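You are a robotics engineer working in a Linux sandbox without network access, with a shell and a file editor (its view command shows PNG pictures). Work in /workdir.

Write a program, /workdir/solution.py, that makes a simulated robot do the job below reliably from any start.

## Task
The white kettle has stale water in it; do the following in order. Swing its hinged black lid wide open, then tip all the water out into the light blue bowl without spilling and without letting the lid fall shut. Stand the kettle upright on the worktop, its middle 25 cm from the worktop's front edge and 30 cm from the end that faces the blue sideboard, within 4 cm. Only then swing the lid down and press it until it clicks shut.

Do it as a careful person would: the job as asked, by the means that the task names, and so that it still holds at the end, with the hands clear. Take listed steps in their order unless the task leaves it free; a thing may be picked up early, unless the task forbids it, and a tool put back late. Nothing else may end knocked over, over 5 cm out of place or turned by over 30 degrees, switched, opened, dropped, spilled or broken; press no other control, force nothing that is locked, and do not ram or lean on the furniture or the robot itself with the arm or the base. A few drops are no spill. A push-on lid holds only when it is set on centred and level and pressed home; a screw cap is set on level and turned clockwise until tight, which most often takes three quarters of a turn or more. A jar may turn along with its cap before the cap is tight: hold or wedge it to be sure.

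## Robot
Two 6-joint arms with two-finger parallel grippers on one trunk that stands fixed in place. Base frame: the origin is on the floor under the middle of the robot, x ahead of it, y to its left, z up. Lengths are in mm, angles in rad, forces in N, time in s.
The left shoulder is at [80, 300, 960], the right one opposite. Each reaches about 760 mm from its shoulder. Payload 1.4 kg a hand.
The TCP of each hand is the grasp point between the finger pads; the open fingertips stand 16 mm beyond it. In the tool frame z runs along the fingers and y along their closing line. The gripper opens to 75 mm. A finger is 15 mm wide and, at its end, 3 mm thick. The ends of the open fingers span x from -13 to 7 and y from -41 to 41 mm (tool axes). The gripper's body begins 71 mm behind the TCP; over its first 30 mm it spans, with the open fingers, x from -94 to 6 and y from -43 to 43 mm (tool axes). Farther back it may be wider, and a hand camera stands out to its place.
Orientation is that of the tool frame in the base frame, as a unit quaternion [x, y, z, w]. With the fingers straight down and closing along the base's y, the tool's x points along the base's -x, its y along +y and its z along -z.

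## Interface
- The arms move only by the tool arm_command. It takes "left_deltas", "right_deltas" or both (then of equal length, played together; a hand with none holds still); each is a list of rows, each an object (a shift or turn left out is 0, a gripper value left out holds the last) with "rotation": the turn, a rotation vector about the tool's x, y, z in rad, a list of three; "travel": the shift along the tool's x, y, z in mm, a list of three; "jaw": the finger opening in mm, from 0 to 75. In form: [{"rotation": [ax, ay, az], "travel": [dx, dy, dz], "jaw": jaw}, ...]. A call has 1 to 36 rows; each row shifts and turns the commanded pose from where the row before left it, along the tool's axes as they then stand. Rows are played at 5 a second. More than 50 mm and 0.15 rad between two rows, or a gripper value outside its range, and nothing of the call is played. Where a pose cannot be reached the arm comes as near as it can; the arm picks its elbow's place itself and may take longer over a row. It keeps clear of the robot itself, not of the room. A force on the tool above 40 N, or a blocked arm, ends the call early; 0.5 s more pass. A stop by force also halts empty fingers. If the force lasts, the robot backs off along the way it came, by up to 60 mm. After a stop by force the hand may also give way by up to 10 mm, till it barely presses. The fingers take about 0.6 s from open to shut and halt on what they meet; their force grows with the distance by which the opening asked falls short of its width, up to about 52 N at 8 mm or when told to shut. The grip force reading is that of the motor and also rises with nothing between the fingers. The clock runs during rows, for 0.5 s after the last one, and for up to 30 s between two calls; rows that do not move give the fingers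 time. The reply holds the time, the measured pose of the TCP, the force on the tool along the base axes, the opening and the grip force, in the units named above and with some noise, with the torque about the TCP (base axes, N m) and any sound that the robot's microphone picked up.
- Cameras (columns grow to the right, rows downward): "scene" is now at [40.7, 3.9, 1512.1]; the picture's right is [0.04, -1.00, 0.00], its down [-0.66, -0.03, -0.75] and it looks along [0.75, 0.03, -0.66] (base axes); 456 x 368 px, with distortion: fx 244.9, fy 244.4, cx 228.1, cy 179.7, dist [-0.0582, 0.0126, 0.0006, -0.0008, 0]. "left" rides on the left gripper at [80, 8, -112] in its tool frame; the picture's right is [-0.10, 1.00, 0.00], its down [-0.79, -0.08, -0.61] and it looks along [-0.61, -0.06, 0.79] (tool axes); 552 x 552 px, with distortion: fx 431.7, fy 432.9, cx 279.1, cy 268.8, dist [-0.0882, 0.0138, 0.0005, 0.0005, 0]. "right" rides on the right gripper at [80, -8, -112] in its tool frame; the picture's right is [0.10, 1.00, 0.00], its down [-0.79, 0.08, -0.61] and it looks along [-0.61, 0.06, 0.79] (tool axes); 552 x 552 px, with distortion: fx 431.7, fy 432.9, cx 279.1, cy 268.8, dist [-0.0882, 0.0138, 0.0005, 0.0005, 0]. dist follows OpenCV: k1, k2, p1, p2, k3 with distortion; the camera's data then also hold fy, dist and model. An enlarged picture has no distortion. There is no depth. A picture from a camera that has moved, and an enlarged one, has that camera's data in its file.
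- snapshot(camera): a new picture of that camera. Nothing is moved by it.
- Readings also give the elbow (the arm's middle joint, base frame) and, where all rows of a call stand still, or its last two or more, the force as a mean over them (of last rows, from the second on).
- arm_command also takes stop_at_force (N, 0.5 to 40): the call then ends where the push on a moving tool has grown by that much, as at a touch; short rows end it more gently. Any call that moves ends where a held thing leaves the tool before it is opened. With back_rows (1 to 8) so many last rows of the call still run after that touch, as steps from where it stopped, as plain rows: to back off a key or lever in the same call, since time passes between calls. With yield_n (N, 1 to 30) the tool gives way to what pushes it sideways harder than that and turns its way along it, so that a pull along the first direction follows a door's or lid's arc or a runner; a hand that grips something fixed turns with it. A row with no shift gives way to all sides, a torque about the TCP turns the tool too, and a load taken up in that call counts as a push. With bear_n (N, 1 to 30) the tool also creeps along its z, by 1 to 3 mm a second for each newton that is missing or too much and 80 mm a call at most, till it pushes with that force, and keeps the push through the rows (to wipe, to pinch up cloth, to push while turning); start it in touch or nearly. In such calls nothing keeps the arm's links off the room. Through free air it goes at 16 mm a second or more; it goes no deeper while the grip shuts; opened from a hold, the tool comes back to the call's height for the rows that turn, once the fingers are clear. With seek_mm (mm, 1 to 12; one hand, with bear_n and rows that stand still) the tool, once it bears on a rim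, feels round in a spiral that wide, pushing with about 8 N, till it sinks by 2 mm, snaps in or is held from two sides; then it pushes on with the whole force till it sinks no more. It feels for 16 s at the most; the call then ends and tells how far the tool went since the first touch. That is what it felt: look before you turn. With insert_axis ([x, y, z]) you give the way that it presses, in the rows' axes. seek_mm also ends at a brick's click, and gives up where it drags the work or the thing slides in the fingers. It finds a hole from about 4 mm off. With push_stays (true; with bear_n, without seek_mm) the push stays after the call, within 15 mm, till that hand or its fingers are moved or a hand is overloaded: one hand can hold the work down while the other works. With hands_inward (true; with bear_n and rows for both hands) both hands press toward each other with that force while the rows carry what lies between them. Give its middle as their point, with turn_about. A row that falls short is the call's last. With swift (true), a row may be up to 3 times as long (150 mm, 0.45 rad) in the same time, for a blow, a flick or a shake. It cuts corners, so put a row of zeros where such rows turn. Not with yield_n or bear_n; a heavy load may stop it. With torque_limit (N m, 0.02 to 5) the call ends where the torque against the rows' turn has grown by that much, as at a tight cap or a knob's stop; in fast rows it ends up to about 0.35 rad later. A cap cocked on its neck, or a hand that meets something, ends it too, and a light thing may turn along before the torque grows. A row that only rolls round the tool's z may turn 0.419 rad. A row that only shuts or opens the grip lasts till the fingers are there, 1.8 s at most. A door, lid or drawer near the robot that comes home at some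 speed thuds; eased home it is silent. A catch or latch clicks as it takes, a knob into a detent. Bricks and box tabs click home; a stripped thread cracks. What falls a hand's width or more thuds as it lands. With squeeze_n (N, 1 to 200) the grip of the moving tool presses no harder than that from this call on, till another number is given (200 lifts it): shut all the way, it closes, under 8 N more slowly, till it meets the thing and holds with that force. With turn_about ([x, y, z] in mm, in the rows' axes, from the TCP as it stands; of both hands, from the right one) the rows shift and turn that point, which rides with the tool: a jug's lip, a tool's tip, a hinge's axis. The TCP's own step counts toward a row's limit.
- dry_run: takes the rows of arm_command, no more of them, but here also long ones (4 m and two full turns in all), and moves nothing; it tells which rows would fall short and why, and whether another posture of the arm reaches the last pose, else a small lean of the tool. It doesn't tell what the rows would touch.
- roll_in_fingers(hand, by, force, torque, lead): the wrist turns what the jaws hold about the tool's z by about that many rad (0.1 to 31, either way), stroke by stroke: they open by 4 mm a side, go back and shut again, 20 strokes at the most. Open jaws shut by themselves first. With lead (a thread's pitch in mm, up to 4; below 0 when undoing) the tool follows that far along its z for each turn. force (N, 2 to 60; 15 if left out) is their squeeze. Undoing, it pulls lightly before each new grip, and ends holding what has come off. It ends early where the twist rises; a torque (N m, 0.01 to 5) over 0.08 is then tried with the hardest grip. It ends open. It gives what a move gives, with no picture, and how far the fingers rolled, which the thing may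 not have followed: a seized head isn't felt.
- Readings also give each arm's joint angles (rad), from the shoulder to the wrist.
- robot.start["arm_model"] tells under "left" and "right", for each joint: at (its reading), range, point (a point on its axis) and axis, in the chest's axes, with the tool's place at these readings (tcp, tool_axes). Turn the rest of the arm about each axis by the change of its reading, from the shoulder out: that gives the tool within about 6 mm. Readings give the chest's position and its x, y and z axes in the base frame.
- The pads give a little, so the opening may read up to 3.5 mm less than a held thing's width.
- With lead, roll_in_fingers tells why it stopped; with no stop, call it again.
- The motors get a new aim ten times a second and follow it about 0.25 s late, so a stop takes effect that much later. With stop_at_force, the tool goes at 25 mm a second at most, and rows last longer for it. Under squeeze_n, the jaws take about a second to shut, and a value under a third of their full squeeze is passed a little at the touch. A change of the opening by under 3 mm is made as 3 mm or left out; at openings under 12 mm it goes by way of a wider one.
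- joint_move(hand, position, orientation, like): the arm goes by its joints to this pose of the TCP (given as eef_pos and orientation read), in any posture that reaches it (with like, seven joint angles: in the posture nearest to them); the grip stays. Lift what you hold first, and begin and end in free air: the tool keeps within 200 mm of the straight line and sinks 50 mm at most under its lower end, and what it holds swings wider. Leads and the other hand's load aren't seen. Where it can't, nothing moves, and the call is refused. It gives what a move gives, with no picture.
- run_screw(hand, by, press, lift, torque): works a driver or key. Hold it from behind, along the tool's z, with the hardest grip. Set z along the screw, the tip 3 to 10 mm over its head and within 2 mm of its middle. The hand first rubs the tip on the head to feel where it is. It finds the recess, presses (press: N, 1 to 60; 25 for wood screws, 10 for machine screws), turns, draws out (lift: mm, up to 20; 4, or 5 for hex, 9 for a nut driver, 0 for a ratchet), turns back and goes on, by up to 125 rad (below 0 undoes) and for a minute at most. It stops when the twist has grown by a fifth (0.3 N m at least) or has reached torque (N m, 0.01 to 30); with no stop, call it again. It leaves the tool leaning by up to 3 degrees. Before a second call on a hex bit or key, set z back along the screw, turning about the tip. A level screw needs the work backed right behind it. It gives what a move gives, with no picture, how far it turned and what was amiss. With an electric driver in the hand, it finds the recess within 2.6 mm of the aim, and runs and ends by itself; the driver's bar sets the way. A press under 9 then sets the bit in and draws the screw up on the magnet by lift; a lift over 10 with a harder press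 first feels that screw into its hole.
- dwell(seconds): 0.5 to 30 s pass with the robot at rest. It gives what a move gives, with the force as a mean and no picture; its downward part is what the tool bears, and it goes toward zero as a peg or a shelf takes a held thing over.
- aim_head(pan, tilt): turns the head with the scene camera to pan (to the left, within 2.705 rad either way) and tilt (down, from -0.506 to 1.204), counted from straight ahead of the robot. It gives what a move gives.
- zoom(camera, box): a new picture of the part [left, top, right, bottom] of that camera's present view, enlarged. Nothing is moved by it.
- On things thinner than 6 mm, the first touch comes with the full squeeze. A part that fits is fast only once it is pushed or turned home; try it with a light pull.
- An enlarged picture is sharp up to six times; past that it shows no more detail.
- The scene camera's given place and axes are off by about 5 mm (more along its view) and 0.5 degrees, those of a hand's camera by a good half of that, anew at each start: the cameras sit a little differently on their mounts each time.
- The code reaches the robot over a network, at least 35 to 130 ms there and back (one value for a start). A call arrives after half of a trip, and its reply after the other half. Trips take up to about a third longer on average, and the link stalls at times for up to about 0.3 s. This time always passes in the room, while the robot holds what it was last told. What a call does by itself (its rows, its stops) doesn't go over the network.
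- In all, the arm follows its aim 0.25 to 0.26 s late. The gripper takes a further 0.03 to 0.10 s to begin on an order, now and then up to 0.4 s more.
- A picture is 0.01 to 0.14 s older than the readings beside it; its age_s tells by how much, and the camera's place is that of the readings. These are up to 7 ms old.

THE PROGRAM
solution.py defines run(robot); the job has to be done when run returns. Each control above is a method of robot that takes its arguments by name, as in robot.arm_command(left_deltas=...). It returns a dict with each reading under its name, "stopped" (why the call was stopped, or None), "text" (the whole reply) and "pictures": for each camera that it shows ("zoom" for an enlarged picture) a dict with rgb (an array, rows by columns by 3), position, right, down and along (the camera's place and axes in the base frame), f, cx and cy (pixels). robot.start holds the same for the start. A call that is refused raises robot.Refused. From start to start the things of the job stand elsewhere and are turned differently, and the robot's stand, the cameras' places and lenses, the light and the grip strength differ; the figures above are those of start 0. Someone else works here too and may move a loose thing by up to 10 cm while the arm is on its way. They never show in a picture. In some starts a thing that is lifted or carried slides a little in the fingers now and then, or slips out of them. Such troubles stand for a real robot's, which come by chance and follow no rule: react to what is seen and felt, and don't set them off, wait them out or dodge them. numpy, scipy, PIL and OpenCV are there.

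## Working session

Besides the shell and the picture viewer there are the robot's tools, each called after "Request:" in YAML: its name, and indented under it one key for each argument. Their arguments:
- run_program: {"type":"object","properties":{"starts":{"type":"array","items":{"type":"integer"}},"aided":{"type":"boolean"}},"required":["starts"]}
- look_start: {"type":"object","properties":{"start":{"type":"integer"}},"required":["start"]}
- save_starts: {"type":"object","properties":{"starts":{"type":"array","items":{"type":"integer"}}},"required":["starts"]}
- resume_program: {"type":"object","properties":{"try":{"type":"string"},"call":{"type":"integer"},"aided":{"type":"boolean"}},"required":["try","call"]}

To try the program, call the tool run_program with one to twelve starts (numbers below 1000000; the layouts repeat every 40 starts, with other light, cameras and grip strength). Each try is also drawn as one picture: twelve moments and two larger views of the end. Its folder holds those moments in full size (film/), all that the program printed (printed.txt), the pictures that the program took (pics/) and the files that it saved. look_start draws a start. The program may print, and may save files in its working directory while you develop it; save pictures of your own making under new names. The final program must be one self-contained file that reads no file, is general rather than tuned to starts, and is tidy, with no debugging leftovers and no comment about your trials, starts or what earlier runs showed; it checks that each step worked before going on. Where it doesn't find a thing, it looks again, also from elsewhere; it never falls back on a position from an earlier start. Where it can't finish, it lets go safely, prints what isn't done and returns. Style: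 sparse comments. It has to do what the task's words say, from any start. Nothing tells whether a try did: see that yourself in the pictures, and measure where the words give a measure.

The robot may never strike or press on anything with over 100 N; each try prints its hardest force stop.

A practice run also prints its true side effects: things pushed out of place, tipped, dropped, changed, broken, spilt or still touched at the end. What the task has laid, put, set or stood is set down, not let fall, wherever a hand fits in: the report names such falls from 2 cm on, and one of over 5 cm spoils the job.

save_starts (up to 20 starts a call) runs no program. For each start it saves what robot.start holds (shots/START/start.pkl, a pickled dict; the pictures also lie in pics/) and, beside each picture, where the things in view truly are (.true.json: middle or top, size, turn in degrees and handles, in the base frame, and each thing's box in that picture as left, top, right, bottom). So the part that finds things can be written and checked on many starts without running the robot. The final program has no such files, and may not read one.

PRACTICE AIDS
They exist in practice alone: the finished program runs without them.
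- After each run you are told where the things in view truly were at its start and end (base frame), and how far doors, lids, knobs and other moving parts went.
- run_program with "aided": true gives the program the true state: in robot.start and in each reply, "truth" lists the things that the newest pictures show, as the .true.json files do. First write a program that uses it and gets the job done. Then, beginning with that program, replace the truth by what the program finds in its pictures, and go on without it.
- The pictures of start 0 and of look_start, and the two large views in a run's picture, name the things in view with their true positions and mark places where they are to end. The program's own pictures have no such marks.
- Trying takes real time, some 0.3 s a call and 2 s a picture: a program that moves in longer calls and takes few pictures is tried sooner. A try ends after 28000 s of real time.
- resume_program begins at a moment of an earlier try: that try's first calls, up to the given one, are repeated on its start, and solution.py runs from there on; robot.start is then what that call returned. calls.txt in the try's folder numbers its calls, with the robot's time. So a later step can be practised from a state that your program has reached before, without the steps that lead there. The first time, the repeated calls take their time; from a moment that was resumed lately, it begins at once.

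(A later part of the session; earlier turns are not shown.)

Request:
run_program:
  starts: [3,0,1,10]
  aided: true

```text
start 3: the program ran to its end; ended at 453 s after 412 calls; force stops 0; side effects: none; picture: runs/030_start3/film.png
truly, at the start (base frame, mm): kettle lid middle [642.0, 130.0, 1109.0], turned to -0.0 degrees (shut 0.0, open 82.0); kettle middle [661.0, 150.0, 1008.0], turned 47.0 degrees; bowl middle [781.0, -139.0, 951.0], turned -12.0 degrees; sink counter cupboard door middle [527.0, 178.0, 515.0], turned to 0.0 degrees (shut 0.0, open 94.0)
truly, at the end (base frame, mm): kettle lid middle [745.0, 210.0, 1109.0], turned to -0.0 degrees (shut 0.0, open 82.0); kettle middle [734.0, 185.0, 1008.0], turned -111.0 degrees; bowl middle [781.0, -139.0, 951.0], turned -12.0 degrees; left sink counter worktop top [788.0, 123.0, 910.0], turned -90.0 degrees
truly, parts that move: kettle lid turns from 0 (shut) to 82 (open) degrees: -0 at the start, -0 to 82 on the way, -0 at the end; sink counter cupboard door turns from 0 (shut) to 94 (open) degrees: 0 at the start, 0 to 0 on the way, 0 at the end; spray bottle trigger turns from 0 (shut) to 20 (open) degrees: -0 at the start, -0 to -0 on the way, -0 at the end; kettle switch turns from 0 (shut) to 14 (open) degrees: 0 at the start, 0 to 0 on the way, 0 at the end; tap spout turns from 0 (shut) to 60 (open) degrees: 0 at the start, 0 to 0 on the way, 0 at the end
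0] ld0.29 lag33 F[ 5 -2  0] w20.6 g50 | z3 t3 ln44 lid81.8 b4 p14
   #387 t404 l 0r p[719  91 998] e[ 1  0 -2][ 1  0 -1] ld0.19 lag24 F[-10   2  -4] w20.4 g50 | z2 t1 ln44 lid81.8 b4 p15
   #388 t405 l 0r p[718  91 998] e[ 1 -1 -1][ 1  0 -1] ld0.10 lag12 F[ 1 -1  1] w20.4 g50 | z2 t1 ln44 lid81.8 b4 p15
   #389 t406 l 0r p[718  91 997] e[ 1 -1 -1][ 1  0 -1] ld0.00 lag1 F[ 5 -2  2] w20.4 g50 | z2 t1 ln69 lid81.8 b4 p15
   #390 t407 l 4r p[718  90 996] e[ 0  0 -1][0 0 0] ld0.00 lag1 F[ 0 -1 -1] w20.4 g50
   #391 t408 l 1r p[718  90 995] e[ 0 -1 -1][1 0 0] ld0.00 lag2 F[0 0 0] w47.5 g0
   #392 t411 l 9r p[ 587  132 1033] e[ 2 -1 -4][0 0 0] ld0.00 lag4 F[ 5 -2  0] w47.5 g0
   #393 t416 l 22r p[ 273  554 1131] e[1 1 1][ 0 -1  0] ld0.00 lag2 F[ 1 -1 -1] w47.5 g0
   #394 t417 l 0r p[ 273  553 1130] e[1 0 0][0 0 0] ld0.00 lag1 F[ 0  0 -1] w47.5 g0
  find_bowl [ 771. -136.] score 0.42 [781.0, -139.0, 951.0]
LOOK K(735,211,0 y-111 t0) lid 82 shares [0.73, 0.73, 0.73] goal [723. 199.] off 17 ready -1.14 | true (744,210,0 y-110 t0) lid 81.8
SHUT_LID 
   #397 t424 l 24r p[ 578  190 1157] e[-1  0  0][0 0 0] ld0.00 lag1 F[-2  1  0] w74.5 g0
  sight shares [0.76, 0.74, 0.74] moved [ 5 13 -4][1 0 5]
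   #399 t428 l 4r p[ 642  174 1167] e[-3  2  3][0 0 0] ld0.00 lag4 F[-8  3 -2] w74.5 g0
  sight shares [0.68, 0.67, 0.66] moved [-1 -4  2][0 1 0]
   #401 t430 l 4r p[ 676  153 1179] e[-3  2  4][0 0 0] ld0.00 lag5 F[-8  3 -2] w47.5 g0
   #402 t432 l 7r p[ 723  145 1184] e[-1 -3  1][0 0 0] ld0.00 lag6 F[-8  2 -2] w47.5 g0
   #403 t434 l 1r p[ 723  146 1183] e[-1 -2  1][0 0 0] ld0.00 lag6 F[-6  2  0] w23.0 g23
   #404 t442 l 33r p[ 752  225 1130] e[ 0 -2  1][1 0 1] ld0.00 lag6 F[-1  0  1] w23.0 g23
   #405 t443 l 4r p[ 754  225 1126] e[ 1 -2 -3][0 0 1] ld-0.30 lag46 F[ 7 -1  7] w23.0 g24 heard: click
   #406 t444 l 4r p[ 754  225 1127] e[0 0 2][0 0 0] ld0.00 lag2 F[-3 -1  0] w23.0 g23
   #407 t445 l 1r p[ 754  225 1127] e[0 0 2][0 0 0] ld0.00 lag2 F[-1  0 -1] w47.0 g0
   #408 t448 l 9r p[ 613  243 1132] e[ 2  0 -5][0 1 0] ld0.00 lag6 F[ 4 -2  3] w47.0 g0
   #409 t452 l 19r p[ 275  555 1134] e[3 2 4][0 0 0] ld0.00 lag5 F[2 0 3] w47.0 g0
   #410 t453 l 0r p[ 275  554 1134] e[3 2 4][0 0 0] ld0.00 lag5 F[1 0 2] w47.0 g0
  find_bowl [ 771. -136.] score 0.42 [781.0, -139.0, 951.0]
LOOK K(736,213,0 y-112 t0) lid 0 shares [0.76, 0.75, 0.6] goal [723. 199.] off 19 ready -1.14 | true (744,211,0 y-111 t0) lid -0.0
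Done: the kettle is empty, stands on its place, and its lid has clicked shut.

start 0: the program ran to its end; ended at 424 s after 398 calls; force stops 0; side effects: none; picture: runs/030_start0/film.png
truly, at the start (base frame, mm): kettle lid middle [585.0, 285.0, 1109.0], turned to -0.0 degrees (shut 0.0, open 82.0); kettle middle [613.0, 288.0, 1008.0], turned 7.0 degrees; bowl middle [549.0, -199.0, 951.0], turned 17.0 degrees; left sink counter worktop top [738.0, 73.0, 910.0], turned -90.0 degrees; kettle switch middle [648.0, 195.0, 932.0], turned to -0.0 degrees (shut 0.0, open 14.0); sink counter cupboard door middle [477.0, 128.0, 515.0], turned to 0.0 degrees (shut 0.0, open 94.0)
truly, at the end (base frame, mm): kettle lid middle [681.0, 166.0, 1109.0], turned to -0.0 degrees (shut 0.0, open 82.0); kettle middle [668.0, 141.0, 1008.0], turned -117.0 degrees; bowl middle [549.0, -199.0, 951.0], turned 17.0 degrees
truly, parts that move: kettle lid turns from 0 (shut) to 82 (open) degrees: -0 at the start, -0 to 82 on the way, -0 at the end; kettle switch turns from 0 (shut) to 14 (open) degrees: -0 at the start, -0 to -0 on the way, 0 at the end; sink counter cupboard door turns from 0 (shut) to 94 (open) degrees: 0 at the start, 0 to 0 on the way, 0 at the end; spray bottle trigger turns from 0 (shut) to 20 (open) degrees: -0 at the start, -0 to -0 on the way, -0 at the end; tap spout turns from 0 (shut) to 60 (open) degrees: 0 at the start, 0 to 0 on the way, 0 at the end
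3 F[ 1 -1 -1] w20.8 g52 | z1 t1 ln30 lid81.8 b0 p12
   #373 t376 l 0r p[ 630   57 1014] e[-2 -1  2][1 0 0] ld0.19 lag22 F[-2  1 -4] w20.8 g52 | z0 t0 ln-0 lid81.8 b-0 p12
   #374 t376 l 0r p[ 630   57 1012] e[-2  0  2][1 0 0] ld0.10 lag10 F[-1  0  1] w20.8 g52 | z0 t0 ln-0 lid81.8 b-0 p12
   #375 t377 l 0r p[ 630   57 1011] e[-2 -1  3][1 0 0] ld0.00 lag3 F[-2  0  1] w20.8 g52 | z0 t0 ln-0 lid81.8 b-0 p12
   #376 t378 l 4r p[ 629   56 1012] e[ 0 -1  0][0 0 0] ld0.00 lag1 F[0 0 1] w20.8 g52
   #377 t380 l 1r p[ 629   56 1011] e[ 0 -1  0][0 0 0] ld0.00 lag1 F[ 0 -1  1] w46.9 g0
   #378 t382 l 9r p[ 510  126 1042] e[ 3 -2  0][0 0 0] ld0.00 lag3 F[ 6 -3  0] w46.9 g0
   #379 t387 l 21r p[ 273  554 1128] e[ 1  1 -2][0 0 0] ld0.00 lag3 F[ 0  2 -1] w46.9 g0
   #380 t388 l 0r p[ 274  554 1128] e[ 1  1 -2][0 0 0] ld0.00 lag3 F[ 0  0 -1] w46.9 g0
  find_bowl [ 556. -194.] score 0.60 [549.0, -199.0, 951.0]
LOOK K(692,181,0 y-119 t0) lid 82 shares [0.73, 0.71, 0.68] goal [683. 169.] off 15 ready -1.14 | true (682,167,0 y-120 t0) lid 81.8
SHUT_LID 
   #383 t396 l 25r p[ 533  187 1183] e[-1  3 -3][0 1 1] ld0.00 lag5 F[-6  2 -4] w74.6 g0
  sight shares [0.77, 0.77, 0.76] moved [-19 -16  17][ 0 -1 -2]
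   #385 t400 l 4r p[ 561  144 1200] e[-3  2  0][0 0 0] ld0.00 lag4 F[-3  2 -3] w74.6 g0
  sight shares [0.7, 0.7, 0.69] moved [ 2  1 -2][0 0 0]
   #387 t402 l 4r p[ 598  125 1202] e[-3  2  4][0 0 0] ld0.00 lag5 F[-5  2 -2] w46.9 g0
   #388 t404 l 7r p[ 642  108 1198] e[-1  0  0][ 0 -1  0] ld0.00 lag5 F[-9  4 -3] w46.9 g0
   #389 t406 l 1r p[ 643  108 1199] e[0 0 0][0 0 0] ld0.00 lag5 F[-3  2  0] w22.4 g24
   #390 t413 l 33r p[ 683  180 1144] e[-1  0 -1][1 1 1] ld0.00 lag5 F[-2  0  1] w22.4 g24
   #391 t415 l 4r p[ 684  180 1140] e[ 0  0 -5][-1  1  1] ld-0.30 lag40 F[0 1 6] w22.4 g24 heard: click
   #392 t416 l 4r p[ 684  181 1142] e[0 1 2][0 0 0] ld0.00 lag2 F[-2  0  0] w22.4 g23
   #393 t417 l 1r p[ 684  182 1143] e[0 1 3][0 0 0] ld0.00 lag3 F[ 3 -1  2] w47.5 g0
   #394 t419 l 9r p[ 559  247 1139] e[ 4 -1 -4][0 1 0] ld0.00 lag6 F[ 5 -1  1] w47.5 g0
   #395 t423 l 17r p[ 275  554 1134] e[3 1 4][0 0 0] ld0.00 lag6 F[2 0 2] w47.5 g0
   #396 t424 l 0r p[ 275  554 1134] e[3 1 4][0 0 0] ld0.00 lag6 F[1 1 1] w47.5 g0
  find_bowl [ 556. -194.] score 0.60 [549.0, -199.0, 951.0]
LOOK K(690,179,0 y-116 t0) lid 0 shares [0.78, 0.61, 0.61] goal [683. 169.] off 16 ready -1.14 | true (681,166,0 y-117 t0) lid -0.0
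Done: the kettle is empty, stands on its place, and its lid has clicked shut.

start 1: the program ran to its end; ended at 433 s after 392 calls; force stops 0; side effects: none; picture: runs/030_start1/film.png
truly, at the start (base frame, mm): kettle lid middle [590.0, 268.0, 1109.0], turned to -0.0 degrees (shut 0.0, open 82.0); kettle middle [590.0, 240.0, 1008.0], turned -88.0 degrees; bowl middle [545.0, -112.0, 951.0], turned 147.0 degrees; left sink counter worktop top [738.0, 73.0, 910.0], turned -90.0 degrees; kettle switch middle [494.0, 212.0, 932.0], turned to -0.0 degrees (shut 0.0, open 14.0); sink counter cupboard door middle [477.0, 128.0, 515.0], turned to 0.0 degrees (shut 0.0, open 94.0)
truly, at the end (base frame, mm): kettle lid middle [683.0, 162.0, 1109.0], turned to -0.0 degrees (shut 0.0, open 82.0); kettle middle [669.0, 138.0, 1008.0], turned -121.0 degrees; bowl middle [545.0, -112.0, 951.0], turned 147.0 degrees
truly, parts that move: kettle lid turns from 0 (shut) to 82 (open) degrees: -0 at the start, -0 to 82 on the way, -0 at the end; kettle switch turns from 0 (shut) to 14 (open) degrees: -0 at the start, -0 to -0 on the way, 0 at the end; sink counter cupboard door turns from 0 (shut) to 94 (open) degrees: 0 at the start, 0 to 0 on the way, 0 at the end; spray bottle trigger turns from 0 (shut) to 20 (open) degrees: -0 at the start, -0 to -0 on the way, -0 at the end; tap spout turns from 0 (shut) to 60 (open) degrees: 0 at the start, 0 to 0 on the way, 0 at the end
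 lag34 F[ 3 -1 -1] w20.5 g56 | z2 t1 ln21 lid81.8 b2 p13
   #367 t383 l 0r p[ 637   52 1004] e[-2  0 -3][ 1  1 -1] ld0.18 lag24 F[-4  1 -3] w20.5 g56 | z1 t1 ln2 lid81.8 b2 p14
   #368 t384 l 0r p[ 636   51 1002] e[-3  0 -4][ 1  0 -1] ld0.09 lag15 F[ 4 -2  1] w20.5 g56 | z0 t0 ln-0 lid81.8 b1 p14
   #369 t385 l 0r p[ 636   51 1000] e[-3 -1 -4][ 1  1 -1] ld0.00 lag5 F[-3  1  2] w20.5 g56 | z0 t0 ln-0 lid81.8 b1 p14
   #370 t386 l 4r p[ 636   51 1000] e[0 0 0][0 0 0] ld0.00 lag0 F[ 0 -1  0] w20.5 g56
   #371 t388 l 1r p[ 635   50 1000] e[-1 -1  0][0 0 0] ld0.00 lag1 F[ 1  0 -1] w46.5 g0
   #372 t390 l 9r p[ 517  120 1033] e[ 4  0 -1][0 0 0] ld0.00 lag4 F[ 1 -1 -1] w46.5 g0
   #373 t395 l 21r p[ 274  553 1129] e[ 2  0 -1][0 0 0] ld0.00 lag3 F[ 1  0 -2] w46.5 g0
   #374 t396 l 0r p[ 274  553 1129] e[ 2  0 -1][0 0 0] ld0.00 lag3 F[ 0  0 -2] w46.5 g0
  find_bowl [ 541. -104.] score 0.64 [545.0, -112.0, 951.0]
LOOK K(683,170,0 y-122 t0) lid 82 shares [0.74, 0.72, 0.69] goal [675. 161.] off 17 ready -1.14 | true (685,161,0 y-121 t0) lid 81.8
SHUT_LID 
   #377 t404 l 26r p[ 525  186 1183] e[-1  3 -3][0 1 1] ld0.00 lag4 F[-2  2 -1] w74.5 g0
  sight shares [0.77, 0.77, 0.76] moved [-1 -6  3][0 0 2]
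   #379 t408 l 4r p[ 573  142 1188] e[-2  1 -1][0 0 0] ld0.00 lag2 F[-4  2 -1] w74.5 g0
  sight shares [0.7, 0.7, 0.68] moved [ 1  0 -1][0 0 0]
   #381 t410 l 4r p[ 606  118 1190] e[-3  1  2][ 0 -1  0] ld0.00 lag4 F[-7  2 -3] w46.5 g0
   #382 t412 l 7r p[ 652  102 1188] e[0 1 2][0 0 0] ld0.00 lag5 F[-6  3 -2] w46.5 g0
   #383 t414 l 1r p[ 652  102 1190] e[1 1 3][ 0 -1  0] ld0.00 lag6 F[-4  2 -1] w22.4 g22
   #384 t422 l 33r p[ 695  172 1135] e[-1  1  2][1 0 1] ld0.00 lag5 F[-8  0  0] w22.2 g22
   #385 t423 l 4r p[ 696  173 1132] e[ 0  1 -2][0 1 1] ld-0.30 lag41 F[1 1 6] w22.2 g21 heard: click
   #386 t425 l 4r p[ 696  173 1133] e[0 0 2][0 0 0] ld0.00 lag2 F[-2  0  0] w22.2 g21
   #387 t426 l 1r p[ 696  173 1133] e[0 1 2][0 0 0] ld0.00 lag2 F[-1  1  0] w47.2 g0
   #388 t428 l 9r p[ 574  246 1136] e[ 3 -1 -5][0 1 0] ld0.00 lag6 F[5 0 1] w47.2 g0
   #389 t432 l 17r p[ 274  554 1133] e[2 1 3][1 0 0] ld0.00 lag4 F[ 0  0 -1] w47.2 g0
   #390 t433 l 0r p[ 274  554 1133] e[2 2 3][1 0 0] ld0.00 lag4 F[1 2 1] w47.2 g0
  find_bowl [ 541. -104.] score 0.65 [545.0, -112.0, 951.0]
LOOK K(680,172,0 y-121 t0) lid 0 shares [0.8, 0.59, 0.58] goal [675. 161.] off 16 ready -1.14 | true (683,162,0 y-121 t0) lid -0.0
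Done: the kettle is empty, stands on its place, and its lid has clicked shut.

start 10: the program ran to its end; ended at 531 s after 540 calls; force stops 0; side effects: none; picture: runs/030_start10/film.png
truly, at the start (base frame, mm): kettle lid middle [716.0, 110.0, 1109.0], turned to -0.0 degrees (shut 0.0, open 82.0); kettle middle [688.0, 107.0, 1008.0], turned -174.0 degrees; bowl middle [585.0, -252.0, 951.0], turned 106.0 degrees; kettle switch middle [653.0, 201.0, 932.0], turned to -0.0 degrees (shut 0.0, open 14.0); sink counter cupboard door middle [527.0, 128.0, 515.0], turned to 0.0 degrees (shut 0.0, open 94.0)
truly, at the end (base frame, mm): kettle lid middle [734.0, 164.0, 1109.0], turned to -0.0 degrees (shut 0.0, open 82.0); kettle middle [723.0, 138.0, 1008.0], turned -111.0 degrees; bowl middle [585.0, -252.0, 951.0], turned 106.0 degrees; left sink counter worktop top [788.0, 73.0, 910.0], turned -90.0 degrees
truly, parts that move: kettle lid turns from 0 (shut) to 82 (open) degrees: -0 at the start, -0 to 82 on the way, -0 at the end; kettle switch turns from 0 (shut) to 14 (open) degrees: -0 at the start, -0 to -0 on the way, 0 at the end; sink counter cupboard door turns from 0 (shut) to 94 (open) degrees: 0 at the start, 0 to 0 on the way, 0 at the end; spray bottle trigger turns from 0 (shut) to 20 (open) degrees: -0 at the start, -0 to -0 on the way, -0 at the end; tap spout turns from 0 (shut) to 60 (open) degrees: 0 at the start, 0 to 0 on the way, 0 at the end
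[ 0  1 -1][1 0 0] ld0.27 lag33 F[ 2 -1  0] w20.4 g60 | z2 t2 ln48 lid81.8 b1 p16
   #515 t481 l 0r p[712  46 988] e[ 0  1 -2][ 1  0 -1] ld0.18 lag23 F[0 0 0] w20.4 g59 | z1 t1 ln42 lid81.8 b1 p17
   #516 t482 l 0r p[712  46 987] e[0 1 0][1 0 0] ld0.09 lag11 F[ 5 -1 -1] w20.4 g60 | z1 t1 ln57 lid81.8 b1 p17
   #517 t483 l 0r p[712  45 986] e[0 0 1][1 0 0] ld0.00 lag1 F[0 0 0] w20.4 g60 | z1 t1 ln57 lid81.8 b1 p17
   #518 t484 l 4r p[712  46 986] e[1 1 0][0 0 0] ld0.00 lag1 F[ 7 -2  0] w20.4 g60
   #519 t485 l 1r p[712  46 986] e[ 0  0 -1][0 0 0] ld0.00 lag1 F[1 0 0] w47.6 g0
   #520 t488 l 9r p[ 583   91 1025] e[ 2  0 -5][0 0 0] ld0.00 lag6 F[ 8 -3  0] w47.6 g0
   #521 t493 l 24r p[ 275  554 1134] e[3 1 4][ 0 -1  0] ld0.00 lag5 F[4 0 2] w47.6 g0
   #522 t494 l 0r p[ 275  554 1134] e[2 1 4][ 0 -1  0] ld0.00 lag5 F[1 2 3] w47.6 g0
  find_bowl [ 589. -250.] score 0.61 [585.0, -252.0, 951.0]
LOOK K(735,169,0 y-111 t0) lid 82 shares [0.73, 0.72, 0.72] goal [731. 154.] off 15 ready -1.14 | true (732,164,0 y-110 t0) lid 82.0
SHUT_LID 
   #525 t502 l 25r p[ 578  149 1154] e[-2  3 -2][0 1 0] ld0.00 lag4 F[ 0  2 -1] w75.1 g0
  sight shares [0.79, 0.79, 0.78] moved [  6  -4 -18][1 2 1]
   #527 t506 l 4r p[ 641  120 1157] e[-2  2  4][0 0 0] ld0.00 lag5 F[-5  3 -1] w75.1 g0
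  sight shares [0.7, 0.69, 0.69] moved [0 0 4][0 0 0]
   #529 t509 l 4r p[ 677  104 1172] e[-3  1  4][ 0 -1  0] ld0.00 lag5 F[-6  3 -1] w46.9 g0
   #530 t511 l 7r p[ 724   96 1174] e[-1 -2  1][0 0 0] ld0.00 lag6 F[-9  4 -2] w46.9 g0
   #531 t512 l 1r p[ 724   96 1176] e[-1 -2  3][0 0 0] ld0.00 lag8 F[-4  1  0] w22.4 g23
   #532 t520 l 33r p[ 753  178 1127] e[0 2 7][ 0 -1  1] ld0.00 lag12 F[-7  0  0] w22.4 g22
   #533 t521 l 4r p[ 753  178 1123] e[0 2 3][-1  0  1] ld-0.30 lag53 F[-2  0  4] w22.4 g22 heard: click
   #534 t522 l 4r p[ 753  179 1124] e[0 1 1][-1  0  0] ld0.00 lag2 F[-4  1  0] w22.4 g23
   #535 t523 l 1r p[ 753  179 1123] e[0 1 0][0 0 0] ld0.00 lag1 F[-5  1 -2] w47.3 g0
   #536 t526 l 9r p[ 613  201 1128] e[ 4  0 -4][0 1 0] ld0.00 lag5 F[5 0 2] w47.3 g0
   #537 t530 l 20r p[ 274  554 1132] e[1 1 2][ 1 -1  0] ld0.00 lag3 F[2 1 1] w47.3 g0
   #538 t531 l 0r p[ 274  553 1132] e[2 0 2][ 1 -1  0] ld0.00 lag3 F[-1 -1 -2] w47.3 g0
  find_bowl [ 589. -250.] score 0.60 [585.0, -252.0, 951.0]
LOOK K(737,169,0 y-111 t0) lid 0 shares [0.82, 0.8, 0.61] goal [731. 154.] off 16 ready -1.14 | true (733,164,0 y-111 t0) lid -0.0
Done: the kettle is empty, stands on its place, and its lid has clicked shut.
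```

```bash
cd /workdir; ls; ls runs | tail -20; wc -l src/*.py
```

```text
dev
mk.sh
pics
runs
shots
solution.py
src
start0
view
020_start21
021_start0
021_start13
021_start63
021_start7
022_start13
023_start0
024_start13
025_start0
025_start13
026_start0
027_start0
028_start0
028_start13
028_start3
029_start0
030_start0
030_start1
030_start10
030_start3
  189 src/a_geo.py
  119 src/b_model.py
  223 src/c_vis.py
  212 src/d_plan.py
  140 src/e_arm.py
  344 src/f_job.py
   76 src/z_dev.py
 1303 total
```

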